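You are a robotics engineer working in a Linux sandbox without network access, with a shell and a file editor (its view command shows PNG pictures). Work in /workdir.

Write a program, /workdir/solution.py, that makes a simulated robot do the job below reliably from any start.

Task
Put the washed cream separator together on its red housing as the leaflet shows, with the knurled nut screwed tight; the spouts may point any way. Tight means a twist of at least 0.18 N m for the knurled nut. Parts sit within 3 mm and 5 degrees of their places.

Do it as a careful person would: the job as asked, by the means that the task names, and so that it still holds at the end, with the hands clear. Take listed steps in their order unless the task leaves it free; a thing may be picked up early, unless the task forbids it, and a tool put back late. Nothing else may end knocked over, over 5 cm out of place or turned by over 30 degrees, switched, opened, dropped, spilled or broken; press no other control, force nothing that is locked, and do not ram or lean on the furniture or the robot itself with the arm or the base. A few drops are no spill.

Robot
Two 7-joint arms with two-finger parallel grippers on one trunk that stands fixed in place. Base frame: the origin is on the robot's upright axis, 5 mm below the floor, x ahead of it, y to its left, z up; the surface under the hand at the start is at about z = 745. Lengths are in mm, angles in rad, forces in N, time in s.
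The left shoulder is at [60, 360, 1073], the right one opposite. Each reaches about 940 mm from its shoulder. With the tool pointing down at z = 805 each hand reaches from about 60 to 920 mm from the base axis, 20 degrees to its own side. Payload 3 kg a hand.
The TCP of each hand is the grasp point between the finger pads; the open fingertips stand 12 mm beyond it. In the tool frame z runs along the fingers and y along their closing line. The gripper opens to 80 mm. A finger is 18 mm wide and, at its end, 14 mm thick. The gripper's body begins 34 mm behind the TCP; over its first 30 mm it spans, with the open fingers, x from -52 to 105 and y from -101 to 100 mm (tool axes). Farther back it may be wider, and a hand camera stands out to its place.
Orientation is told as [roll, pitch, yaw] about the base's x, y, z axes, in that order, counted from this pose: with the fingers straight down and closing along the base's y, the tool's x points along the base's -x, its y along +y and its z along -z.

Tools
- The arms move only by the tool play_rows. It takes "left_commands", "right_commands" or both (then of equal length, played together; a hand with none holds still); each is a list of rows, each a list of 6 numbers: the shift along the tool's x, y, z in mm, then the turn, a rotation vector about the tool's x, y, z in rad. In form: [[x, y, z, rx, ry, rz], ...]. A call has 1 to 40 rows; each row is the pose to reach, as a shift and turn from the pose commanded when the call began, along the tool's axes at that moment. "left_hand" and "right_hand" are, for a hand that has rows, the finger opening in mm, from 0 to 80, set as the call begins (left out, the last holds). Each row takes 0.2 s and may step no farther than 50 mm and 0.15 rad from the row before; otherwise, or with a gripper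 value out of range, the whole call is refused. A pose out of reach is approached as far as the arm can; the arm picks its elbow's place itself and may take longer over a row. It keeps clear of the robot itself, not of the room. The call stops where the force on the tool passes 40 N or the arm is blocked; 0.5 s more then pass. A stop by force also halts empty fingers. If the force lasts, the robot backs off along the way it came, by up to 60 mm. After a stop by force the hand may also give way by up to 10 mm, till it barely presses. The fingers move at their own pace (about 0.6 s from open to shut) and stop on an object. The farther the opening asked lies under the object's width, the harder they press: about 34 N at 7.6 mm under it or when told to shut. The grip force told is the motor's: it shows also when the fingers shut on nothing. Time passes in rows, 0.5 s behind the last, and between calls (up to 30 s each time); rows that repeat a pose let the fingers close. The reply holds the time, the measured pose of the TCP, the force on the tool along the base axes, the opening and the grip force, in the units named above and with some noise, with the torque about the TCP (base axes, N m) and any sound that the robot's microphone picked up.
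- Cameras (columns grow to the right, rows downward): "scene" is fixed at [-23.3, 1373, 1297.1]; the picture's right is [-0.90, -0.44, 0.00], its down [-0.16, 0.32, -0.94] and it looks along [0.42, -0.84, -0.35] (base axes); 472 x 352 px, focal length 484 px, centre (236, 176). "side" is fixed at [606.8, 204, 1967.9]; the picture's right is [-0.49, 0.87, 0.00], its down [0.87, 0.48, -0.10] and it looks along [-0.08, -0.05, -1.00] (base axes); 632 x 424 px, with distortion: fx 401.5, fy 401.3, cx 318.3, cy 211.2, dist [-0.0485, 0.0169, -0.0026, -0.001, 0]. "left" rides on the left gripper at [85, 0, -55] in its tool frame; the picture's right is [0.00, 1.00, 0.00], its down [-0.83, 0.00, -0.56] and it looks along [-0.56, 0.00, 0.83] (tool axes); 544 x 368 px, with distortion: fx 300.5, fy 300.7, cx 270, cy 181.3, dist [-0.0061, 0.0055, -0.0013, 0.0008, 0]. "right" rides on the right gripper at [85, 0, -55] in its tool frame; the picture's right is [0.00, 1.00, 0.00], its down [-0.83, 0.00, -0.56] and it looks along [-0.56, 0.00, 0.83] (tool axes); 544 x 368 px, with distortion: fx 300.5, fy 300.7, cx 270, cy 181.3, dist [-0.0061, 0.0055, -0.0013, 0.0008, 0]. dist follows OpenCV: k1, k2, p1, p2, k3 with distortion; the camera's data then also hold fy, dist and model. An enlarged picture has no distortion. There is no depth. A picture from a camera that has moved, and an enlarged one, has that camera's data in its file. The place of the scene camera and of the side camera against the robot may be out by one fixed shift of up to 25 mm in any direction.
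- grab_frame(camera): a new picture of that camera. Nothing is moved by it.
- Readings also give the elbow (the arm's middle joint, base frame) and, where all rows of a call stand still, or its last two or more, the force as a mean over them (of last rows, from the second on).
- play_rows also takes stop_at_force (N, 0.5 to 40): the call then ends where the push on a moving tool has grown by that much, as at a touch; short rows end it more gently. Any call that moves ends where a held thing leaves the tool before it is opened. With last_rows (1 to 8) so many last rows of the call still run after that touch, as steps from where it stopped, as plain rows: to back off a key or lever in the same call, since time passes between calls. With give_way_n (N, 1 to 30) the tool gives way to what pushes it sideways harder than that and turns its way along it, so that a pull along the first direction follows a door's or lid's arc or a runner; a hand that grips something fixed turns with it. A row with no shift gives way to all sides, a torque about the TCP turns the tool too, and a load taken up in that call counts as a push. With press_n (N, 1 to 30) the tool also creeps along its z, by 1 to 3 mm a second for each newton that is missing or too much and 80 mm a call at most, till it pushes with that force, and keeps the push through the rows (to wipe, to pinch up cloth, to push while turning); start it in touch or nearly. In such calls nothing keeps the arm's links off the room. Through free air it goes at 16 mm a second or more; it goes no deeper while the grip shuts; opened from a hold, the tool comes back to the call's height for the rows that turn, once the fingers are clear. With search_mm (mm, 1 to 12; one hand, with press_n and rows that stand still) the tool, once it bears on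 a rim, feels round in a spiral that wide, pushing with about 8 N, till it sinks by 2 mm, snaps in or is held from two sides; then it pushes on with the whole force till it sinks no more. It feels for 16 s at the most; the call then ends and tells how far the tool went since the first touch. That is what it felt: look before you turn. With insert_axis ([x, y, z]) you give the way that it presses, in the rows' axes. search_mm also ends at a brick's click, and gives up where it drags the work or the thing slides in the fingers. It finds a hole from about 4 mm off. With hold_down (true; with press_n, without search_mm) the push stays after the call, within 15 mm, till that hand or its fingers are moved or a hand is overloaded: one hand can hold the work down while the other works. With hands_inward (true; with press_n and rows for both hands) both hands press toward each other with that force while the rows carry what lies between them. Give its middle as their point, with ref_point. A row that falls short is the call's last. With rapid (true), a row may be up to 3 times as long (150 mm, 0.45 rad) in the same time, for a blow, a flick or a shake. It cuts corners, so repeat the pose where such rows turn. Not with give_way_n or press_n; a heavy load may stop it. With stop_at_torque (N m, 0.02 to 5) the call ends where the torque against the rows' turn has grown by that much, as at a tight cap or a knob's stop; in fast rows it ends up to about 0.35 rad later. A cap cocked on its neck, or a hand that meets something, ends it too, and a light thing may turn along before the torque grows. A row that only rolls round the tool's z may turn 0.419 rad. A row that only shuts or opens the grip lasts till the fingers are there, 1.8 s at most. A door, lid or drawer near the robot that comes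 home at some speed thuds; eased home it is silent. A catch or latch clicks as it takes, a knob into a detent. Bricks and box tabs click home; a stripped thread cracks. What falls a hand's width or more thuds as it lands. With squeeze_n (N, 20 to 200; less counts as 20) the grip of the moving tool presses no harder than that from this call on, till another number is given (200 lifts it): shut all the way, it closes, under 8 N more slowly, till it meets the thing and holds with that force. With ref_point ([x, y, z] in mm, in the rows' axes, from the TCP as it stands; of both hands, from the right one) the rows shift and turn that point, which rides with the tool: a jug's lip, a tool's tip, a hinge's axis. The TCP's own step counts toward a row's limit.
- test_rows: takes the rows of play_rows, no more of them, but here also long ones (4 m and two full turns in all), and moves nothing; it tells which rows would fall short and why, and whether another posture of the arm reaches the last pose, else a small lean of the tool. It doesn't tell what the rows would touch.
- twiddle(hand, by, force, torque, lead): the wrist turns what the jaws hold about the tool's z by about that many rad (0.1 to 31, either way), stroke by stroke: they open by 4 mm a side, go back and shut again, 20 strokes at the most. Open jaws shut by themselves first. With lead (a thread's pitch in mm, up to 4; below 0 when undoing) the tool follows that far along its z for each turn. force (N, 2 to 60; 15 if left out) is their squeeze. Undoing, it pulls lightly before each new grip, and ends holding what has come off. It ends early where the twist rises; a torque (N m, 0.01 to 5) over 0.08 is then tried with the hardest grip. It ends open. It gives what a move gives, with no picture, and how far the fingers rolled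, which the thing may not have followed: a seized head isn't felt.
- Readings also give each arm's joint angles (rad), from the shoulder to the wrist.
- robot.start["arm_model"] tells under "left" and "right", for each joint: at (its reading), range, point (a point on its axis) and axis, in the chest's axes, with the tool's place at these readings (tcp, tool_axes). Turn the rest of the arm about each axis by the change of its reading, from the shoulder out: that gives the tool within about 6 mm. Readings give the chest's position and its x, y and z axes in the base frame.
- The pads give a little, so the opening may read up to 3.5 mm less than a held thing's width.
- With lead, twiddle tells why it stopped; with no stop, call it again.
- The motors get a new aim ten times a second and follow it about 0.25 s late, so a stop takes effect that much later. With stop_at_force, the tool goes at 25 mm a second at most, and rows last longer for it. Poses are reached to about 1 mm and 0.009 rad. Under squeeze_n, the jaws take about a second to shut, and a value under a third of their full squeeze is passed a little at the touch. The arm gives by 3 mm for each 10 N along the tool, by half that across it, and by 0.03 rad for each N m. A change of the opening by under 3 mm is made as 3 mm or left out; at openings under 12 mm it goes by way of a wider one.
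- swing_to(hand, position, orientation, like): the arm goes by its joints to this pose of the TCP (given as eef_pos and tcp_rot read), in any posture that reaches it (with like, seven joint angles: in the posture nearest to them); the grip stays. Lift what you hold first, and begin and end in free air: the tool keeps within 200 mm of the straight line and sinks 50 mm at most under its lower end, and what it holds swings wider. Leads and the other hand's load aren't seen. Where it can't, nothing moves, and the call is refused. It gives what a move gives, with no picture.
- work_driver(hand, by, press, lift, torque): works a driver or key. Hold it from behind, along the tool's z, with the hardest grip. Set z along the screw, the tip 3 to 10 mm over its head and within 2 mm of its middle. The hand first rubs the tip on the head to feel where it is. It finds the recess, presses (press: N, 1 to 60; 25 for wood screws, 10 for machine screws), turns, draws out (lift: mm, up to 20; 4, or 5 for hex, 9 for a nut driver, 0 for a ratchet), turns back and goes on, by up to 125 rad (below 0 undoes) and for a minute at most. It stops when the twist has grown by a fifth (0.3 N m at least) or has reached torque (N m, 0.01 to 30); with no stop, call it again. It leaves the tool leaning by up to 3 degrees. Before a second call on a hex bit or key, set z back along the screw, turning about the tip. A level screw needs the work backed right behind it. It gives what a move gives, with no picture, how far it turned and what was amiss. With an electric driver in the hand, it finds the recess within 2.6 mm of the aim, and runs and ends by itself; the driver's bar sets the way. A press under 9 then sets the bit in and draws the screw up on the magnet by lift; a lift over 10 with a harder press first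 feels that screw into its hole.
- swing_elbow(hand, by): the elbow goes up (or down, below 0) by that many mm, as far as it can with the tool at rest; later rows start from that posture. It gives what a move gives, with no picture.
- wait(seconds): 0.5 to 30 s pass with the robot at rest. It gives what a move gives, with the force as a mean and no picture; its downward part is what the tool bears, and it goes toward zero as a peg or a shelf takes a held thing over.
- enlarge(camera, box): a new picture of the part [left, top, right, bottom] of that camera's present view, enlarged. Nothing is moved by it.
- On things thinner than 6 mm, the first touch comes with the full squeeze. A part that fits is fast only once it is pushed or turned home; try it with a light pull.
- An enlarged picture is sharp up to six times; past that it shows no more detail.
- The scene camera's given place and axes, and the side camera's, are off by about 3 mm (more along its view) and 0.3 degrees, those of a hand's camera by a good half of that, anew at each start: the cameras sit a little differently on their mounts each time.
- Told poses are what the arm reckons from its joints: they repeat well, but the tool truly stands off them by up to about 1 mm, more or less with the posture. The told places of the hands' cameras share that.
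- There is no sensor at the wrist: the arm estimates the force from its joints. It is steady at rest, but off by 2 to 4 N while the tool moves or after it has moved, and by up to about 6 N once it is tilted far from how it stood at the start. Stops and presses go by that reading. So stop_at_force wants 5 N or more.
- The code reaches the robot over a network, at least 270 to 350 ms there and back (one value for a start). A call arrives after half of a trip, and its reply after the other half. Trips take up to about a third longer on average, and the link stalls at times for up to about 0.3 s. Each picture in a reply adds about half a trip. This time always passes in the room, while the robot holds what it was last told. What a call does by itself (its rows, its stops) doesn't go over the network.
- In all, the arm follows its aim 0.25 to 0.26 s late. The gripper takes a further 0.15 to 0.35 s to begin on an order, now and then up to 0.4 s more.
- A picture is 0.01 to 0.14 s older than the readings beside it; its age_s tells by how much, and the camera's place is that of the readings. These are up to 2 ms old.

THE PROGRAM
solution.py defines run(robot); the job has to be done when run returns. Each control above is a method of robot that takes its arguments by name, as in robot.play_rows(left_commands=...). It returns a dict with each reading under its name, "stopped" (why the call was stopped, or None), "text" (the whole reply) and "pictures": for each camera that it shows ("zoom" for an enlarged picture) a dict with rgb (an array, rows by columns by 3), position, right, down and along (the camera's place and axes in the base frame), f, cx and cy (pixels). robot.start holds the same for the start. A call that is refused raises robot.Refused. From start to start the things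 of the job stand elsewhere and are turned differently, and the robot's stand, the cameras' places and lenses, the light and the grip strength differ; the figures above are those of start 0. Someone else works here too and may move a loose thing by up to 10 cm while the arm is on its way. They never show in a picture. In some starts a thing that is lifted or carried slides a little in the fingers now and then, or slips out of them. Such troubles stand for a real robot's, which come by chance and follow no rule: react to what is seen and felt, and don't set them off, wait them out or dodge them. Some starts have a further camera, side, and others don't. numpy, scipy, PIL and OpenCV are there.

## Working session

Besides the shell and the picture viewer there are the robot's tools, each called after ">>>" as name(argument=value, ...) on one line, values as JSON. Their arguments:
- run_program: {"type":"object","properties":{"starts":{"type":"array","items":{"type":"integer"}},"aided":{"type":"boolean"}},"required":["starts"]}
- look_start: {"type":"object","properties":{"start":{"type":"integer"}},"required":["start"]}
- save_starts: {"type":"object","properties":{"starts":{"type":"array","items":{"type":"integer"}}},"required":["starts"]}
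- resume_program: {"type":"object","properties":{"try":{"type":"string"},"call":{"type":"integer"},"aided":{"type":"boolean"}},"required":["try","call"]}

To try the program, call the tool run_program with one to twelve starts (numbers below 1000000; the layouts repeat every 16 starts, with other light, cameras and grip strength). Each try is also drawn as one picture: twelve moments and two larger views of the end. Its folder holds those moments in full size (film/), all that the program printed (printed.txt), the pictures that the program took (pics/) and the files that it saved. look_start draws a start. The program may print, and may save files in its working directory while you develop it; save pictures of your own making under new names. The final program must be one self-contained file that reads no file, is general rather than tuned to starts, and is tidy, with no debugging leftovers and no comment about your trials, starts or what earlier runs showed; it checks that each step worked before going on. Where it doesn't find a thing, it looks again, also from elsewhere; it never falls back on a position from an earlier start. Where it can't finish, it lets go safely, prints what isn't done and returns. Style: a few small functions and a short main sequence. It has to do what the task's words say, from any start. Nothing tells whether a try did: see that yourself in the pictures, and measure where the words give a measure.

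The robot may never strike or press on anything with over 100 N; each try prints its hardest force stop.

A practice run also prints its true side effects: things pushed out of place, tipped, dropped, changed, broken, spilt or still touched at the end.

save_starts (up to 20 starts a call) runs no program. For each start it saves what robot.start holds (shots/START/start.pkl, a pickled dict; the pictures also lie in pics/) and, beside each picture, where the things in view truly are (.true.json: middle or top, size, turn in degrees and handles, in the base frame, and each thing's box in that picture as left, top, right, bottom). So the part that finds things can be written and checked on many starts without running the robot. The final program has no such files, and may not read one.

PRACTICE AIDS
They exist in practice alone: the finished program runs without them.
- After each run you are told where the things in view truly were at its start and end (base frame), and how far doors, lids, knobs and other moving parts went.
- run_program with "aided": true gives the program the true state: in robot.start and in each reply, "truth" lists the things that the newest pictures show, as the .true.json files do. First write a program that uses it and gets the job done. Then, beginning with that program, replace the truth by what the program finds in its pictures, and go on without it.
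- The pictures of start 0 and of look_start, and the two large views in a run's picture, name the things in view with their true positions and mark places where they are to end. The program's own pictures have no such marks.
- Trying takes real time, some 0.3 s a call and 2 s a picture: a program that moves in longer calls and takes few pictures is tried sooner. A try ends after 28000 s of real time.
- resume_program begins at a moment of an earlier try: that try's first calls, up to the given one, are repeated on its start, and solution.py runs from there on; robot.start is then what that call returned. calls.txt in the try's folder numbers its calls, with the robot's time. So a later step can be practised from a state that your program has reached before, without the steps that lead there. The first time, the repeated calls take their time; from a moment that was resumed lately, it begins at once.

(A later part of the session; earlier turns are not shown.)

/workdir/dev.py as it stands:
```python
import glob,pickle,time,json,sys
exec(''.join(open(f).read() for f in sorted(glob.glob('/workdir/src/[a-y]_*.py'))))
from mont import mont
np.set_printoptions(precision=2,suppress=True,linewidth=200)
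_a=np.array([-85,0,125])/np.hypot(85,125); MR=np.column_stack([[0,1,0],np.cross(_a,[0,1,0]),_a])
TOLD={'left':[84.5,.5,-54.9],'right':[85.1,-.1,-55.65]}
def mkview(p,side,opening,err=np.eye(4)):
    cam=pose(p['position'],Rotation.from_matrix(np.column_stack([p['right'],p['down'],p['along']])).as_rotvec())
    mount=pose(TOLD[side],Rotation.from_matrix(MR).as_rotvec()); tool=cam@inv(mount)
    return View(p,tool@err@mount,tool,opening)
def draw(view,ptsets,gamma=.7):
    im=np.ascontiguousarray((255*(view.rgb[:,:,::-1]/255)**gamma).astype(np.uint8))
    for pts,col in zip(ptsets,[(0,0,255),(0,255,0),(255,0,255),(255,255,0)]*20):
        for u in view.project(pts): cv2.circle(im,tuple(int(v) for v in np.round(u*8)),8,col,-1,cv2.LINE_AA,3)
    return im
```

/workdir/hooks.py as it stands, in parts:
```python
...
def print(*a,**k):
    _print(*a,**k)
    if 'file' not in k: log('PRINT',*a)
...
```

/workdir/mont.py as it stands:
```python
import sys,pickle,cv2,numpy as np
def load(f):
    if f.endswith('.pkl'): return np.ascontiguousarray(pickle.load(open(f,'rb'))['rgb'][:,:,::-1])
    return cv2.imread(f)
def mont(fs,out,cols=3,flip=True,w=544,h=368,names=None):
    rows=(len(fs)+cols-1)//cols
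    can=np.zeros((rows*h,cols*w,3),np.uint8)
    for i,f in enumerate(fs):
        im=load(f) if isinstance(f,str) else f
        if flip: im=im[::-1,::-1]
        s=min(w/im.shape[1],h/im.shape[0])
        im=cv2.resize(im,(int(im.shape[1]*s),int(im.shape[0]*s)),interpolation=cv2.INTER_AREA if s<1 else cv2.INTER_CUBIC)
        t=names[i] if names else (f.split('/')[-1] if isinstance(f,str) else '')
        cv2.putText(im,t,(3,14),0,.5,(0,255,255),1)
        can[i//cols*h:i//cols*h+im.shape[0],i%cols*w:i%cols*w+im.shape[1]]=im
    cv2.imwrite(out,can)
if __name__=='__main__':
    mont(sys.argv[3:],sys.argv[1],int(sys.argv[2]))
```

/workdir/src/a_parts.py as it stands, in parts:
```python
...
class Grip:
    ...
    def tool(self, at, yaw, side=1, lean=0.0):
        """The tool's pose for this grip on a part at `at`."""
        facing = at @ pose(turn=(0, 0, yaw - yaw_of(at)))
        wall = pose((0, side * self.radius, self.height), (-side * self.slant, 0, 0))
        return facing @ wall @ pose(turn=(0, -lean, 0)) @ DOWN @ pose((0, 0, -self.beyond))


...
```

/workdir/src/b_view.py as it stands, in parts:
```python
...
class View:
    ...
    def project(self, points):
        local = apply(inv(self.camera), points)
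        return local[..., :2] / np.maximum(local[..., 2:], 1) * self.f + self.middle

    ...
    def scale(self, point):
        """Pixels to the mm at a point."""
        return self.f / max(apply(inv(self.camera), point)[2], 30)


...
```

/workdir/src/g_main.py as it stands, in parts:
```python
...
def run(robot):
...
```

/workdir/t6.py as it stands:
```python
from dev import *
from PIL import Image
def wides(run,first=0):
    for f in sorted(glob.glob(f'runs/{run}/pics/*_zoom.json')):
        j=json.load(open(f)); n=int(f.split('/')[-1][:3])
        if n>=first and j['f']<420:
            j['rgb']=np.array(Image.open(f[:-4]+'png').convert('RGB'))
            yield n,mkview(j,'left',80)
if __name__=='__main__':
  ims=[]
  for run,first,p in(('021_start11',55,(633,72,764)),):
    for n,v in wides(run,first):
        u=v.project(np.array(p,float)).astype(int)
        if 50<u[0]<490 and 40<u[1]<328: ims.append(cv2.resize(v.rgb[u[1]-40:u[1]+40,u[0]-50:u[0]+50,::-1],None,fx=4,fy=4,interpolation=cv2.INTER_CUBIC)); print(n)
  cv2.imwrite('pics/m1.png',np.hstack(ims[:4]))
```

>>> run_program(starts=[208,209,210,211,212,213,214,215,216,217,218,219])

```text
start 208: the program ran to its end; ended at 943 s after 518 calls; force stops 0; side effects: none; picture: runs/035_start208/film.png
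truly, at the start (base frame, mm): bowl base middle [355.0, 213.0, 788.0], turned -92.0 degrees; rubber ring middle [713.0, 275.0, 759.0], turned -90.0 degrees; cone disc middle [417.0, 93.0, 754.0], turned 5.0 degrees; cone disc middle [545.0, -368.0, 754.0], turned 120.0 degrees; cone disc middle [365.0, -117.0, 754.0], turned -76.0 degrees; cone disc middle [359.0, -216.0, 754.0], turned -20.0 degrees; necked disc middle [374.0, -8.0, 761.0], turned 154.0 degrees; bowl hood middle [348.0, 665.0, 776.0], turned 97.0 degrees; skim milk spout middle [646.0, -44.0, 763.0], turned -87.0 degrees; cream spout middle [540.0, -139.0, 767.0], turned 94.0 degrees; float chamber middle [441.0, 362.0, 766.0], turned -64.0 degrees; float middle [455.0, 516.0, 759.0], turned 28.0 degrees; milk tank middle [715.0, 556.0, 804.0], turned 108.0 degrees; knurled nut middle [544.0, 51.0, 751.0], turned -90.0 degrees; ring rest middle [713.0, 275.0, 751.0], turned 0.0 degrees; leaflet middle [856.0, -161.0, 877.0], turned -96.0 degrees
truly, at the end (base frame, mm): bowl base middle [551.0, 189.0, 881.0], turned 131.0 degrees; rubber ring middle [551.0, 189.0, 846.0], turned 128.0 degrees; cone disc middle [551.0, 189.0, 856.0], turned -150.0 degrees; cone disc middle [551.0, 189.0, 874.0], turned 27.0 degrees; cone disc middle [551.0, 190.0, 862.0], turned 146.0 degrees; cone disc middle [551.0, 189.0, 868.0], turned -141.0 degrees; necked disc middle [551.0, 189.0, 887.0], turned 13.0 degrees; bowl hood middle [552.0, 189.0, 879.0], turned -116.0 degrees; skim milk spout middle [567.0, 149.0, 871.0], turned -70.0 degrees; cream spout middle [508.0, 190.0, 905.0], turned 179.0 degrees; float chamber middle [552.0, 189.0, 942.0], turned -98.0 degrees; float middle [553.0, 190.0, 945.0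], turned -12.0 degrees; milk tank middle [552.0, 189.0, 1016.0], turned 73.0 degrees; knurled nut middle [551.0, 189.0, 916.0], turned 44.0 degrees
rubber ring: it does not show on its seat
The separator is put together.

start 209: the program ran to its end; ended at 923 s after 510 calls; force stops 0; side effects: none; picture: runs/035_start209/film.png
truly, at the start (base frame, mm): bowl base middle [305.0, 0.0, 786.0], turned -92.0 degrees; rubber ring middle [689.0, 98.0, 757.0], turned -109.0 degrees; cone disc middle [400.0, -112.0, 753.0], turned 55.0 degrees; cone disc middle [288.0, -156.0, 753.0], turned -45.0 degrees; cone disc middle [335.0, -322.0, 753.0], turned -84.0 degrees; cone disc middle [342.0, -448.0, 753.0], turned -12.0 degrees; necked disc middle [574.0, -74.0, 760.0], turned 95.0 degrees; bowl hood middle [292.0, 378.0, 775.0], turned 102.0 degrees; skim milk spout middle [539.0, -226.0, 762.0], turned -92.0 degrees; cream spout middle [512.0, -446.0, 766.0], turned 149.0 degrees; float chamber middle [292.0, 175.0, 765.0], turned 29.0 degrees; float middle [301.0, 478.0, 758.0], turned -28.0 degrees; milk tank middle [501.0, 400.0, 802.0], turned -95.0 degrees; knurled nut middle [363.0, -221.0, 749.0], turned -106.0 degrees; leaflet middle [769.0, -288.0, 876.0], turned -94.0 degrees; ring rest middle [689.0, 98.0, 749.0], turned -19.0 degrees
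truly, at the end (base frame, mm): bowl base middle [469.0, 16.0, 879.0], turned 84.0 degrees; rubber ring middle [469.0, 16.0, 844.0], turned 62.0 degrees; cone disc middle [470.0, 16.0, 855.0], turned -112.0 degrees; cone disc middle [470.0, 16.0, 861.0], turned 167.0 degrees; cone disc middle [470.0, 16.0, 867.0], turned 148.0 degrees; cone disc middle [470.0, 16.0, 873.0], turned -122.0 degrees; necked disc middle [470.0, 16.0, 886.0], turned -133.0 degrees; bowl hood middle [470.0, 16.0, 878.0], turned -114.0 degrees; skim milk spout middle [483.0, -25.0, 870.0], turned -71.0 degrees; cream spout middle [426.0, 9.0, 904.0], turned -170.0 degrees; float chamber middle [469.0, 16.0, 941.0], turned 57.0 degrees; float middle [468.0, 16.0, 944.0], turned -65.0 degrees; milk tank middle [469.0, 16.0, 1014.0], turned -153.0 degrees; knurled nut middle [469.0, 16.0, 915.0], turned 61.0 degrees
float: the left hand fell short
The separator is put together.

start 210: the program ran to its end; ended at 312 s after 163 calls; force stops 0; side effects: none; picture: runs/035_start210/film.png
truly, at the start (base frame, mm): bowl base middle [503.0, 69.0, 785.0], turned -79.0 degrees; rubber ring middle [869.0, 189.0, 756.0], turned -71.0 degrees; cone disc middle [541.0, -50.0, 752.0], turned 166.0 degrees; cone disc middle [589.0, -463.0, 752.0], turned -43.0 degrees; cone disc middle [502.0, -234.0, 752.0], turned 172.0 degrees; cone disc middle [555.0, -322.0, 752.0], turned -77.0 degrees; necked disc middle [620.0, -160.0, 759.0], turned -143.0 degrees; bowl hood middle [476.0, 429.0, 774.0], turned -35.0 degrees; skim milk spout middle [795.0, -110.0, 761.0], turned -63.0 degrees; cream spout middle [735.0, -373.0, 765.0], turned -102.0 degrees; float chamber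 middle [596.0, 267.0, 764.0], turned -111.0 degrees; float middle [433.0, 189.0, 757.0], turned -23.0 degrees; milk tank middle [809.0, 481.0, 801.0], turned -82.0 degrees; knurled nut middle [656.0, -33.0, 748.0], turned 35.0 degrees; ring rest middle [869.0, 189.0, 748.0], turned 19.0 degrees
truly, at the end (base frame, mm): bowl base middle [676.0, 96.0, 878.0], turned -69.0 degrees; rubber ring middle [843.0, 176.0, 751.0], turned -69.0 degrees; cone disc middle [541.0, -50.0, 752.0], turned 166.0 degrees; cone disc middle [589.0, -463.0, 752.0], turned -43.0 degrees; cone disc middle [502.0, -234.0, 752.0], turned 172.0 degrees; cone disc middle [555.0, -322.0, 752.0], turned -77.0 degrees; necked disc middle [620.0, -160.0, 759.0], turned -143.0 degrees; bowl hood middle [476.0, 429.0, 774.0], turned -35.0 degrees; skim milk spout middle [795.0, -110.0, 761.0], turned -63.0 degrees; cream spout middle [735.0, -373.0, 765.0], turned -102.0 degrees; float chamber middle [596.0, 267.0, 764.0], turned -111.0 degrees; float middle [433.0, 189.0, 757.0], turned -23.0 degrees; milk tank middle [809.0, 481.0, 801.0], turned -82.0 degrees; knurled nut middle [656.0, -33.0, 748.0], turned 35.0 degrees
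rubber ring: stopped in row 7 (left hand): the held thing left the tool; the commanded pose is now the measured one
rubber ring: it is nowhere to be seen standing on the table
Stopped: the rubber ring could not be put in its place. Not put on: rubber ring, cone disc, cone disc, cone disc, cone disc, necked disc, bowl hood, knurled nut, skim milk spout, cream spout, float chamber, float, milk tank

start 211: the program ran to its end; ended at 907 s after 509 calls; force stops 0; side effects: none; picture: runs/035_start211/film.png
truly, at the start (base frame, mm): bowl base middle [567.0, -136.0, 774.0], turned 31.0 degrees; rubber ring middle [828.0, -7.0, 746.0], turned -67.0 degrees; cone disc middle [582.0, -300.0, 741.0], turned -2.0 degrees; cone disc middle [477.0, -238.0, 741.0], turned 27.0 degrees; cone disc middle [495.0, -458.0, 741.0], turned -164.0 degrees; cone disc middle [484.0, -623.0, 741.0], turned -79.0 degrees; necked disc middle [682.0, -293.0, 748.0], turned -164.0 degrees; bowl hood middle [605.0, 297.0, 763.0], turned -81.0 degrees; skim milk spout middle [788.0, -401.0, 750.0], turned -96.0 degrees; cream spout middle [669.0, -458.0, 754.0], turned 86.0 degrees; float chamber middle [565.0, 29.0, 753.0], turned -176.0 degrees; float middle [633.0, 174.0, 746.0], turned -76.0 degrees; milk tank middle [869.0, 254.0, 790.0], turned -64.0 degrees; knurled nut middle [564.0, -554.0, 737.0], turned 160.0 degrees
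truly, at the end (base frame, mm): bowl base middle [717.0, -114.0, 867.0], turned -60.0 degrees; rubber ring middle [717.0, -114.0, 833.0], turned -93.0 degrees; cone disc middle [717.0, -114.0, 843.0], turned -75.0 degrees; cone disc middle [717.0, -113.0, 849.0], turned -55.0 degrees; cone disc middle [717.0, -113.0, 855.0], turned 144.0 degrees; cone disc middle [717.0, -114.0, 861.0], turned -112.0 degrees; necked disc middle [717.0, -114.0, 874.0], turned 107.0 degrees; bowl hood middle [717.0, -113.0, 866.0], turned 166.0 degrees; skim milk spout middle [741.0, -151.0, 858.0], turned -57.0 degrees; cream spout middle [738.0, -75.0, 892.0], turned 63.0 degrees; float chamber middle [717.0, -114.0, 929.0], turned -165.0 degrees; float middle [716.0, -114.0, 932.0], turned -98.0 degrees; milk tank middle [717.0, -114.0, 1002.0], turned -76.0 degrees; knurled nut middle [717.0, -114.0, 903.0], turned 84.0 degrees
skim milk spout: the skim milk spout is no longer where it was
The separator is put together.

start 212: the program ran to its end; ended at 910 s after 515 calls; force stops 2, the hardest at 40 N; side effects: none; picture: runs/035_start212/film.png
truly, at the start (base frame, mm): bowl base middle [306.0, 76.0, 793.0], turned -177.0 degrees; rubber ring middle [604.0, 181.0, 764.0], turned -86.0 degrees; cone disc middle [430.0, -114.0, 759.0], turned 138.0 degrees; cone disc middle [332.0, -140.0, 759.0], turned 21.0 degrees; cone disc middle [375.0, -241.0, 759.0], turned -114.0 degrees; cone disc middle [316.0, -384.0, 759.0], turned 146.0 degrees; necked disc middle [435.0, 160.0, 766.0], turned -99.0 degrees; bowl hood middle [477.0, 539.0, 781.0], turned -139.0 degrees; skim milk spout middle [651.0, -149.0, 768.0], turned 1.0 degrees; cream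 spout middle [544.0, -447.0, 772.0], turned -98.0 degrees; float chamber middle [455.0, 269.0, 771.0], turned -101.0 degrees; float middle [345.0, 365.0, 764.0], turned -91.0 degrees; milk tank middle [714.0, 408.0, 809.0], turned -32.0 degrees; knurled nut middle [419.0, 96.0, 756.0], turned -180.0 degrees; ring rest middle [604.0, 181.0, 756.0], turned 4.0 degrees; leaflet middle [898.0, -225.0, 882.0], turned -103.0 degrees
truly, at the end (base frame, mm): bowl base middle [532.0, 25.0, 886.0], turned 15.0 degrees; rubber ring middle [532.0, 25.0, 851.0], turned 34.0 degrees; cone disc middle [532.0, 25.0, 861.0], turned -37.0 degrees; cone disc middle [531.0, 25.0, 867.0], turned -161.0 degrees; cone disc middle [531.0, 25.0, 873.0], turned 86.0 degrees; cone disc middle [531.0, 25.0, 879.0], turned 54.0 degrees; necked disc middle [531.0, 25.0, 892.0], turned 120.0 degrees; skim milk spout middle [569.0, 49.0, 876.0], turned 34.0 degrees; cream spout middle [549.0, -17.0, 910.0], turned -67.0 degrees; float chamber middle [532.0, 23.0, 947.0], turned -138.0 degrees; float middle [532.0, 24.0, 950.0], turned -128.0 degrees; milk tank middle [532.0, 24.0, 1021.0], turned -74.0 degrees; knurled nut middle [532.0, 25.0, 921.0], turned 16.0 degrees
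cone disc: the cone disc is no longer where it was
bowl hood: stopped in row 1 (left hand): the force on the tool passed its limit at 40 N (the readings are from after the stop); the commanded pose is now the measured one
The separator is put together.

start 213: the program ran to its end; ended at 908 s after 494 calls; force stops 1, the hardest at 40 N; side effects: none; picture: runs/035_start213/film.png
truly, at the start (base frame, mm): bowl base middle [400.0, -1.0, 783.0], turned 157.0 degrees; rubber ring middle [691.0, 128.0, 754.0], turned -52.0 degrees; cone disc middle [532.0, 152.0, 749.0], turned -26.0 degrees; cone disc middle [365.0, -203.0, 749.0], turned 107.0 degrees; cone disc middle [492.0, -322.0, 749.0], turned -138.0 degrees; cone disc middle [386.0, -341.0, 749.0], turned -132.0 degrees; necked disc middle [518.0, -210.0, 756.0], turned -57.0 degrees; bowl hood middle [371.0, 475.0, 771.0], turned 180.0 degrees; skim milk spout middle [641.0, -246.0, 758.0], turned -91.0 degrees; cream spout middle [643.0, -461.0, 762.0], turned 19.0 degrees; float chamber middle [417.0, 129.0, 761.0], turned -83.0 degrees; float middle [360.0, 267.0, 754.0], turned 13.0 degrees; milk tank middle [551.0, 398.0, 799.0], turned -173.0 degrees; knurled nut middle [447.0, -555.0, 746.0], turned -109.0 degrees; ring rest middle [691.0, 128.0, 746.0], turned 38.0 degrees
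truly, at the end (base frame, mm): bowl base middle [571.0, -20.0, 876.0], turned 48.0 degrees; rubber ring middle [572.0, -20.0, 841.0], turned 155.0 degrees; cone disc middle [572.0, -20.0, 851.0], turned -133.0 degrees; cone disc middle [572.0, -20.0, 857.0], turned 19.0 degrees; cone disc middle [572.0, -20.0, 863.0], turned 155.0 degrees; cone disc middle [572.0, -20.0, 869.0], turned 165.0 degrees; necked disc middle [572.0, -20.0, 882.0], turned -136.0 degrees; bowl hood middle [571.0, -20.0, 874.0], turned 44.0 degrees; skim milk spout middle [574.0, -63.0, 866.0], turned -88.0 degrees; cream spout middle [600.0, 14.0, 900.0], turned 50.0 degrees; float chamber middle [571.0, -19.0, 937.0], turned -101.0 degrees; float middle [570.0, -19.0, 940.0], turned -6.0 degrees; milk tank middle [571.0, -19.0, 1011.0], turned 132.0 degrees
cone disc: stopped in row 1 (right hand): the force on the tool passed its limit at 40 N (the readings are from after the stop); the commanded pose is now the measured one
The separator is put together.

start 214: the program ran to its end; ended at 608 s after 340 calls; force stops 0; side effects: none; picture: runs/035_start214/film.png
truly, at the start (base frame, mm): bowl base middle [575.0, 12.0, 790.0], turned 81.0 degrees; rubber ring middle [868.0, 59.0, 762.0], turned -67.0 degrees; cone disc middle [617.0, -95.0, 757.0], turned 137.0 degrees; cone disc middle [552.0, -232.0, 757.0], turned -81.0 degrees; cone disc middle [596.0, -350.0, 757.0], turned -102.0 degrees; cone disc middle [707.0, -525.0, 757.0], turned -76.0 degrees; necked disc middle [639.0, -210.0, 764.0], turned -94.0 degrees; bowl hood middle [632.0, 374.0, 779.0], turned 103.0 degrees; skim milk spout middle [848.0, -266.0, 766.0], turned -92.0 degrees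; cream spout middle [732.0, -359.0, 770.0], turned 91.0 degrees; float chamber middle [575.0, 161.0, 769.0], turned -98.0 degrees; float middle [694.0, 196.0, 762.0], turned 168.0 degrees; milk tank middle [882.0, 389.0, 806.0], turned -74.0 degrees; knurled nut middle [746.0, -206.0, 753.0], turned -97.0 degrees
truly, at the end (base frame, mm): bowl base middle [751.0, -13.0, 883.0], turned 72.0 degrees; rubber ring middle [751.0, -13.0, 849.0], turned 11.0 degrees; cone disc middle [751.0, -13.0, 859.0], turned 153.0 degrees; cone disc middle [751.0, -13.0, 865.0], turned -72.0 degrees; cone disc middle [751.0, -12.0, 871.0], turned -92.0 degrees; cone disc middle [750.0, -13.0, 877.0], turned -93.0 degrees; necked disc middle [751.0, -13.0, 890.0], turned -81.0 degrees; bowl hood middle [751.0, -13.0, 882.0], turned 73.0 degrees; skim milk spout middle [848.0, -266.0, 766.0], turned -92.0 degrees; cream spout middle [732.0, -359.0, 770.0], turned 91.0 degrees; float chamber middle [575.0, 161.0, 769.0], turned -98.0 degrees; float middle [694.0, 196.0, 762.0], turned 168.0 degrees; milk tank middle [882.0, 389.0, 806.0], turned -74.0 degrees; knurled nut middle [729.0, -109.0, 757.0], turned 82.0 degrees
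cone disc: stopped in row 18 (right hand): the held thing left the tool; the commanded pose is now the measured one
knurled nut: stopped in row 9 (right hand): the held thing left the tool; the commanded pose is now the measured one
knurled nut: it is nowhere to be seen standing on the table
Stopped: the knurled nut could not be put in its place. Not put on: knurled nut, skim milk spout, cream spout, float chamber, float, milk tank

start 215: the program ran to its end; ended at 924 s after 508 calls; force stops 0; side effects: none; picture: runs/035_start215/film.png
truly, at the start (base frame, mm): bowl base middle [531.0, -69.0, 780.0], turned -127.0 degrees; rubber ring middle [855.0, 23.0, 751.0], turned -124.0 degrees; cone disc middle [543.0, -175.0, 746.0], turned -82.0 degrees; cone disc middle [629.0, -246.0, 746.0], turned -61.0 degrees; cone disc middle [678.0, -351.0, 746.0], turned 164.0 degrees; cone disc middle [478.0, -429.0, 746.0], turned -9.0 degrees; necked disc middle [508.0, 37.0, 753.0], turned 177.0 degrees; bowl hood middle [546.0, 364.0, 768.0], turned -78.0 degrees; skim milk spout middle [830.0, -253.0, 755.0], turned -93.0 degrees; cream spout middle [727.0, -527.0, 759.0], turned -67.0 degrees; float chamber middle [649.0, 136.0, 758.0], turned -88.0 degrees; float middle [527.0, 263.0, 751.0], turned 89.0 degrees; milk tank middle [820.0, 368.0, 796.0], turned 42.0 degrees; knurled nut middle [720.0, -237.0, 743.0], turned -26.0 degrees
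truly, at the end (base frame, mm): bowl base middle [709.0, -58.0, 873.0], turned 134.0 degrees; rubber ring middle [709.0, -58.0, 838.0], turned 120.0 degrees; cone disc middle [709.0, -58.0, 848.0], turned -169.0 degrees; cone disc middle [709.0, -57.0, 854.0], turned -139.0 degrees; cone disc middle [709.0, -57.0, 860.0], turned 71.0 degrees; cone disc middle [709.0, -58.0, 866.0], turned -66.0 degrees; necked disc middle [709.0, -57.0, 879.0], turned 73.0 degrees; bowl hood middle [709.0, -57.0, 871.0], turned 157.0 degrees; skim milk spout middle [746.0, -83.0, 863.0], turned -36.0 degrees; cream spout middle [741.0, -89.0, 897.0], turned -46.0 degrees; float chamber middle [711.0, -58.0, 934.0], turned -86.0 degrees; float middle [710.0, -57.0, 937.0], turned 68.0 degrees; milk tank middle [710.0, -58.0, 1008.0], turned 21.0 degrees; knurled nut middle [709.0, -58.0, 909.0], turned -158.0 degrees
cone disc: the cone disc is no longer where it was
The separator is put together.

start 216: the program ran to its end; ended at 888 s after 506 calls; force stops 0; side effects: none; picture: runs/035_start216/film.png
truly, at the start (base frame, mm): bowl base middle [579.0, 104.0, 792.0], turned 9.0 degrees; rubber ring middle [828.0, 237.0, 763.0], turned -103.0 degrees; cone disc middle [537.0, -24.0, 758.0], turned 154.0 degrees; cone disc middle [507.0, -128.0, 758.0], turned -34.0 degrees; cone disc middle [560.0, -232.0, 758.0], turned -75.0 degrees; cone disc middle [568.0, -364.0, 758.0], turned 51.0 degrees; necked disc middle [626.0, 13.0, 765.0], turned -108.0 degrees; bowl hood middle [504.0, 553.0, 780.0], turned -6.0 degrees; skim milk spout middle [825.0, -39.0, 767.0], turned 15.0 degrees; cream spout middle [762.0, -259.0, 771.0], turned 78.0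 degrees; float chamber middle [566.0, 295.0, 770.0], turned -97.0 degrees; float middle [519.0, 439.0, 763.0], turned -31.0 degrees; milk tank middle [806.0, 511.0, 808.0], turned 14.0 degrees; knurled nut middle [635.0, -135.0, 755.0], turned -87.0 degrees
truly, at the end (base frame, mm): bowl base middle [720.0, 104.0, 885.0], turned 163.0 degrees; rubber ring middle [719.0, 105.0, 850.0], turned 13.0 degrees; cone disc middle [720.0, 105.0, 860.0], turned -39.0 degrees; cone disc middle [720.0, 104.0, 866.0], turned 141.0 degrees; cone disc middle [720.0, 104.0, 872.0], turned 94.0 degrees; cone disc middle [720.0, 104.0, 878.0], turned -125.0 degrees; necked disc middle [720.0, 104.0, 891.0], turned 7.0 degrees; bowl hood middle [720.0, 104.0, 883.0], turned 97.0 degrees; skim milk spout middle [763.0, 104.0, 875.0], turned -1.0 degrees; cream spout middle [737.0, 145.0, 909.0], turned 65.0 degrees; float chamber middle [720.0, 105.0, 946.0], turned -125.0 degrees; float middle [718.0, 105.0, 949.0], turned -61.0 degrees; milk tank middle [720.0, 104.0, 1020.0], turned -18.0 degrees; knurled nut middle [720.0, 104.0, 920.0], turned 52.0 degrees
cone disc: it does not show on its seat
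The separator is put together.

start 217: the program ran to its end; ended at 831 s after 479 calls; force stops 0; side effects: none; picture: runs/035_start217/film.png
truly, at the start (base frame, mm): bowl base middle [540.0, 42.0, 790.0], turned 59.0 degrees; rubber ring middle [822.0, 66.0, 761.0], turned -80.0 degrees; cone disc middle [559.0, -182.0, 757.0], turned 167.0 degrees; cone disc middle [586.0, -90.0, 757.0], turned -20.0 degrees; cone disc middle [459.0, -241.0, 757.0], turned -38.0 degrees; cone disc middle [466.0, -492.0, 757.0], turned 57.0 degrees; necked disc middle [793.0, -91.0, 764.0], turned -58.0 degrees; bowl hood middle [615.0, 463.0, 778.0], turned -161.0 degrees; skim milk spout middle [742.0, -252.0, 766.0], turned -97.0 degrees; cream spout middle [625.0, -346.0, 770.0], turned 83.0 degrees; float chamber middle [584.0, 177.0, 769.0], turned -93.0 degrees; float middle [557.0, 305.0, 762.0], turned 80.0 degrees; milk tank middle [821.0, 413.0, 806.0], turned 6.0 degrees; knurled nut middle [529.0, -324.0, 753.0], turned 19.0 degrees; ring rest middle [822.0, 66.0, 753.0], turned 10.0 degrees
truly, at the end (base frame, mm): bowl base middle [691.0, -5.0, 883.0], turned -35.0 degrees; rubber ring middle [691.0, -5.0, 848.0], turned 147.0 degrees; cone disc middle [691.0, -5.0, 865.0], turned 86.0 degrees; cone disc middle [691.0, -5.0, 859.0], turned -130.0 degrees; bowl hood middle [691.0, -5.0, 882.0], turned 59.0 degrees; skim milk spout middle [687.0, -48.0, 874.0], turned -95.0 degrees; cream spout middle [722.0, 27.0, 908.0], turned 44.0 degrees; float chamber middle [691.0, -5.0, 945.0], turned -118.0 degrees; float middle [690.0, -4.0, 948.0], turned 56.0 degrees; milk tank middle [691.0, -5.0, 1018.0], turned -26.0 degrees
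The separator is put together.

start 218: the program ran to its end; ended at 959 s after 536 calls; force stops 1, the hardest at 40 N; side effects: none; picture: runs/035_start218/film.png
truly, at the start (base frame, mm): bowl base middle [534.0, -18.0, 791.0], turned 111.0 degrees; rubber ring middle [824.0, 100.0, 762.0], turned -63.0 degrees; cone disc middle [697.0, 110.0, 758.0], turned -58.0 degrees; cone disc middle [551.0, -159.0, 758.0], turned 119.0 degrees; cone disc middle [531.0, -349.0, 758.0], turned -66.0 degrees; cone disc middle [553.0, -528.0, 758.0], turned 109.0 degrees; necked disc middle [641.0, -272.0, 765.0], turned 140.0 degrees; bowl hood middle [652.0, 439.0, 780.0], turned -103.0 degrees; skim milk spout middle [789.0, -266.0, 767.0], turned -81.0 degrees; cream spout middle [757.0, -546.0, 771.0], turned -112.0 degrees; float chamber middle [563.0, 110.0, 770.0], turned -91.0 degrees; float middle [621.0, 253.0, 763.0], turned -163.0 degrees; milk tank middle [894.0, 345.0, 807.0], turned -168.0 degrees; knurled nut middle [641.0, -156.0, 754.0], turned -164.0 degrees; ring rest middle [824.0, 100.0, 754.0], turned 27.0 degrees
truly, at the end (base frame, mm): bowl base middle [714.0, -59.0, 884.0], turned 19.0 degrees; rubber ring middle [714.0, -59.0, 849.0], turned 171.0 degrees; cone disc middle [713.0, -59.0, 878.0], turned -133.0 degrees; cone disc middle [713.0, -59.0, 860.0], turned 41.0 degrees; cone disc middle [713.0, -59.0, 872.0], turned 70.0 degrees; necked disc middle [713.0, -59.0, 891.0], turned 74.0 degrees; bowl hood middle [714.0, -59.0, 883.0], turned 134.0 degrees; skim milk spout middle [749.0, -85.0, 875.0], turned -37.0 degrees; cream spout middle [714.0, -103.0, 909.0], turned -91.0 degrees; float chamber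 middle [715.0, -59.0, 946.0], turned -83.0 degrees; float middle [715.0, -59.0, 949.0], turned 175.0 degrees; milk tank middle [715.0, -59.0, 1019.0], turned 146.0 degrees; knurled nut middle [714.0, -59.0, 920.0], turned 120.0 degrees
cone disc: stopped in row 1 (left hand): the force on the tool passed its limit at 40 N (the readings are from after the stop); the commanded pose is now the measured one
milk tank: the milk tank does not show in the fingers
The separator is put together.

start 219: the program ran to its end; ended at 973 s after 543 calls; force stops 0; side effects: none; picture: runs/035_start219/film.png
truly, at the start (base frame, mm): bowl base middle [558.0, 50.0, 784.0], turned -82.0 degrees; rubber ring middle [848.0, 176.0, 755.0], turned -115.0 degrees; cone disc middle [585.0, -102.0, 750.0], turned -119.0 degrees; cone disc middle [590.0, -189.0, 750.0], turned -81.0 degrees; cone disc middle [607.0, -281.0, 750.0], turned 92.0 degrees; cone disc middle [639.0, -441.0, 750.0], turned -100.0 degrees; necked disc middle [687.0, -112.0, 757.0], turned -138.0 degrees; bowl hood middle [589.0, 475.0, 772.0], turned -44.0 degrees; skim milk spout middle [843.0, -171.0, 759.0], turned -92.0 degrees; cream spout middle [813.0, -426.0, 763.0], turned 166.0 degrees; float chamber middle [670.0, 229.0, 762.0], turned -41.0 degrees; float middle [531.0, 224.0, 755.0], turned -145.0 degrees; milk tank middle [815.0, 500.0, 800.0], turned 155.0 degrees; knurled nut middle [715.0, -229.0, 747.0], turned -133.0 degrees
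truly, at the end (base frame, mm): bowl base middle [755.0, 38.0, 877.0], turned 46.0 degrees; rubber ring middle [755.0, 38.0, 842.0], turned -21.0 degrees; cone disc middle [755.0, 37.0, 852.0], turned 22.0 degrees; cone disc middle [755.0, 37.0, 858.0], turned 63.0 degrees; cone disc middle [756.0, 38.0, 864.0], turned -128.0 degrees; cone disc middle [756.0, 38.0, 870.0], turned 61.0 degrees; necked disc middle [756.0, 38.0, 883.0], turned -7.0 degrees; bowl hood middle [755.0, 37.0, 875.0], turned 43.0 degrees; skim milk spout middle [779.0, 1.0, 867.0], turned -56.0 degrees; cream spout middle [712.0, 27.0, 901.0], turned -166.0 degrees; float chamber middle [754.0, 38.0, 938.0], turned -49.0 degrees; float middle [754.0, 39.0, 941.0], turned -150.0 degrees; milk tank middle [754.0, 37.0, 1012.0], turned 104.0 degrees; knurled nut middle [755.0, 38.0, 912.0], turned 14.0 degrees
rubber ring: it does not show on its seat
rubber ring: the left hand fell short
rubber ring: the left hand fell short
The separator is put together.
```

```bash
cd /workdir && cat > t12.py <<'E'
from t6 import *
def allz(run,first=0):
    for f in sorted(glob.glob(f'runs/{run}/pics/*_zoom.json')):
        j=json.load(open(f)); n=int(f.split('/')[-1][:3])
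        if n>=first:
            j['rgb']=np.array(Image.open(f[:-4]+'png').convert('RGB'))
            yield n,mkview(j,'left',80)
def crops(run,first,p,r=55,most=4):
    out=[]
    for n,v in allz(run,first):
        u=v.project(np.array(p,float)); s=v.scale(np.array(p,float))
        if 20<u[0]<524 and 20<u[1]<348:
            im=cv2.getRectSubPix(np.ascontiguousarray(v.rgb[:,:,::-1]),(int(2*r*s*1.47),int(2*r*s)),tuple(u))
            out.append((-s,f'{run[4:]} {n}',cv2.resize(im,(400,272),interpolation=cv2.INTER_CUBIC)))
    return sorted(out,key=lambda o:o[0])[:most]
if __name__=='__main__':
    c=crops('035_start210',85,(843,176,751))+crops('035_start214',300,(729,-109,757),35)
    mont([x[2] for x in c],'pics/m1.png',4,names=[x[1] for x in c],w=400,h=272)
E
python t12.py
```

```text
(no output)
```

View /workdir/pics/m1.png

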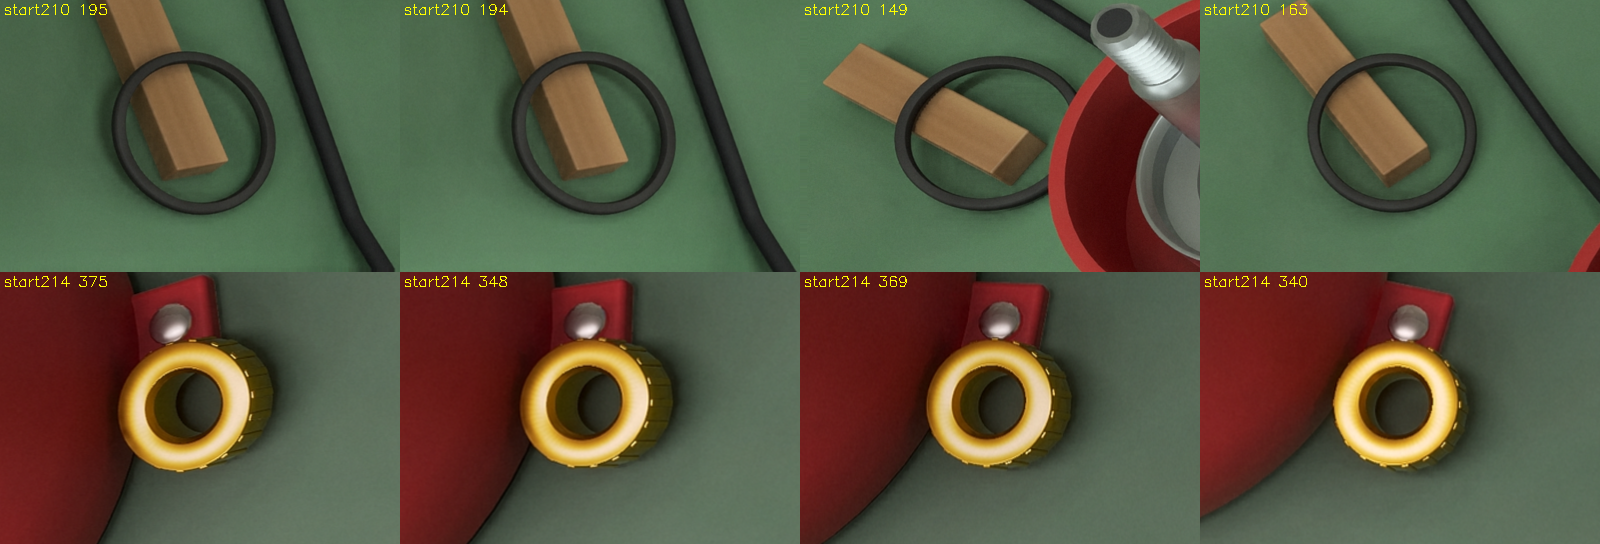

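```bash
cd /workdir && python - <<'E'
from t12 import *
for run,a,b in(('035_start219',55,190),('035_start208',55,115),('034_start105',55,110)):
    print(run,' | '.join(f"{n} f{v.f:.0f} {v.tool[:3,3].round().astype(int).tolist()}" for n,v in allz(run,a) if n<b))
E
awk '$1>50 && $1<135{printf "%s:%s:%s ", $1,$2,substr($4,1,2)}' runs/035_start219/calls.txt
```

```text
035_start219 57 f402 [559, 50, 821] | 60 f321 [756, 37, 935] | 64 f400 [756, 37, 893] | 68 f526 [756, 37, 978] | 70 f721 [841, 206, 807] | 81 f605 [839, 208, 781] | 83 f324 [763, 68, 948] | 90 f638 [761, 69, 894] | 93 f478 [761, 71, 948] | 97 f300 [736, 47, 952] | 98 f553 [736, 47, 952] | 102 f300 [735, 35, 952] | 103 f557 [735, 35, 952] | 106 f300 [744, 55, 952] | 107 f549 [744, 55, 952] | 110 f683 [736, 12, 895] | 115 f300 [737, 46, 952] | 116 f549 [737, 46, 952] | 120 f300 [600, 100, 1141] | 122 f774 [586, -106, 804] | 133 f620 [587, -102, 790] | 135 f348 [755, 38, 969] | 141 f620 [755, 38, 889] | 145 f459 [755, 38, 936] | 148 f773 [593, -188, 800] | 150 f781 [591, -189, 806] | 161 f632 [591, -188, 790] | 164 f348 [754, 38, 967] | 170 f629 [755, 38, 890] | 174 f462 [755, 38, 937] | 180 f755 [606, -282, 802] | 189 f632 [605, -282, 791]
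035_start208 56 f587 [356, 214, 874] | 70 f402 [355, 213, 824] | 72 f319 [553, 190, 941] | 80 f401 [552, 189, 896] | 83 f526 [553, 189, 982] | 86 f715 [727, 306, 807] | 95 f605 [725, 305, 787] | 98 f332 [562, 220, 952] | 105 f605 [563, 220, 884] | 108 f463 [563, 223, 936] | 112 f300 [533, 196, 956] | 113 f557 [533, 196, 956]
034_start105 63 f402 [539, 41, 826] | 66 f317 [691, -6, 942] | 73 f399 [691, -6, 898] | 77 f516 [690, -6, 983] | 80 f703 [817, 97, 810] | 89 f592 [817, 98, 789] | 92 f330 [706, 22, 953] | 96 f588 [707, 22, 885] | 99 f453 [709, 25, 938] | 103 f300 [674, 5, 957] | 104 f542 [674, 5, 957] | 106 f300 [572, 47, 1145] | 107 f1662 [572, 47, 1145]
51:96.9:pl 52:97.3:en 53:101.7:pl 54:102.1:en 55:104.1:pl 56:106.3:pl 57:107.6:pl 58:108.9:pl 59:110.2:pl 60:112.0:pl 61:114.0:pl 62:114.5:en 63:119.5:pl 64:119.8:en 65:121.3:pl 66:122.5:pl 67:123.8:pl 68:128.0:pl 69:128.4:en 70:131.0:pl 71:132.9:pl 72:133.2:en 73:135.6:pl 74:137.4:pl 75:137.8:en 76:138.3:en 77:140.6:pl 78:142.8:pl 79:143.3:en 80:143.8:en 81:146.2:pl 82:149.2:pl 83:149.6:en 84:150.1:en 85:156.1:pl 86:156.4:en 87:158.2:pl 88:159.9:pl 89:160.9:pl 90:162.7:pl 91:163.1:en 92:163.7:en 93:165.0:pl 94:167.4:pl 95:167.8:en 96:173.1:pl 97:173.5:en 98:175.3:pl 99:176.6:pl 100:178.5:pl 101:179.8:pl 102:181.0:pl 103:182.2:pl 104:184.5:pl 105:186.6:pl 106:186.9:en 107:191.8:pl 108:192.1:en 109:193.6:pl 110:194.9:pl 111:200.2:pl 112:201.3:pl 113:201.6:en 114:203.8:pl 115:205.7:pl 116:206.1:en 117:208.1:pl 118:211.6:pl 119:211.9:en 120:213.4:pl 121:213.8:en 122:215.6:pl 123:216.9:pl 124:218.1:pl 125:219.9:pl 126:221.2:pl 127:222.4:pl 128:223.7:pl 129:225.5:pl 130:227.6:pl 131:227.9:en 132:233.5:pl 133:233.9:en 134:235.6:pl 
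```

```bash
cd /workdir && python - <<'E'
from mont import mont
import cv2,numpy as np
L=[('035_start219',n) for n in (90,93,98,103,107,110,116)]+[('035_start208',n) for n in (105,108,113)]+[('034_start105',n) for n in (99,104)]
mont([(255*(cv2.imread(f'runs/{r}/pics/{n:03d}_zoom.png')/255)**.7).astype(np.uint8) for r,n in L],'pics/m1.png',4,names=[f'{r[4:]} {n}' for r,n in L],w=400,h=272)
E
```

```text
(no output)
```

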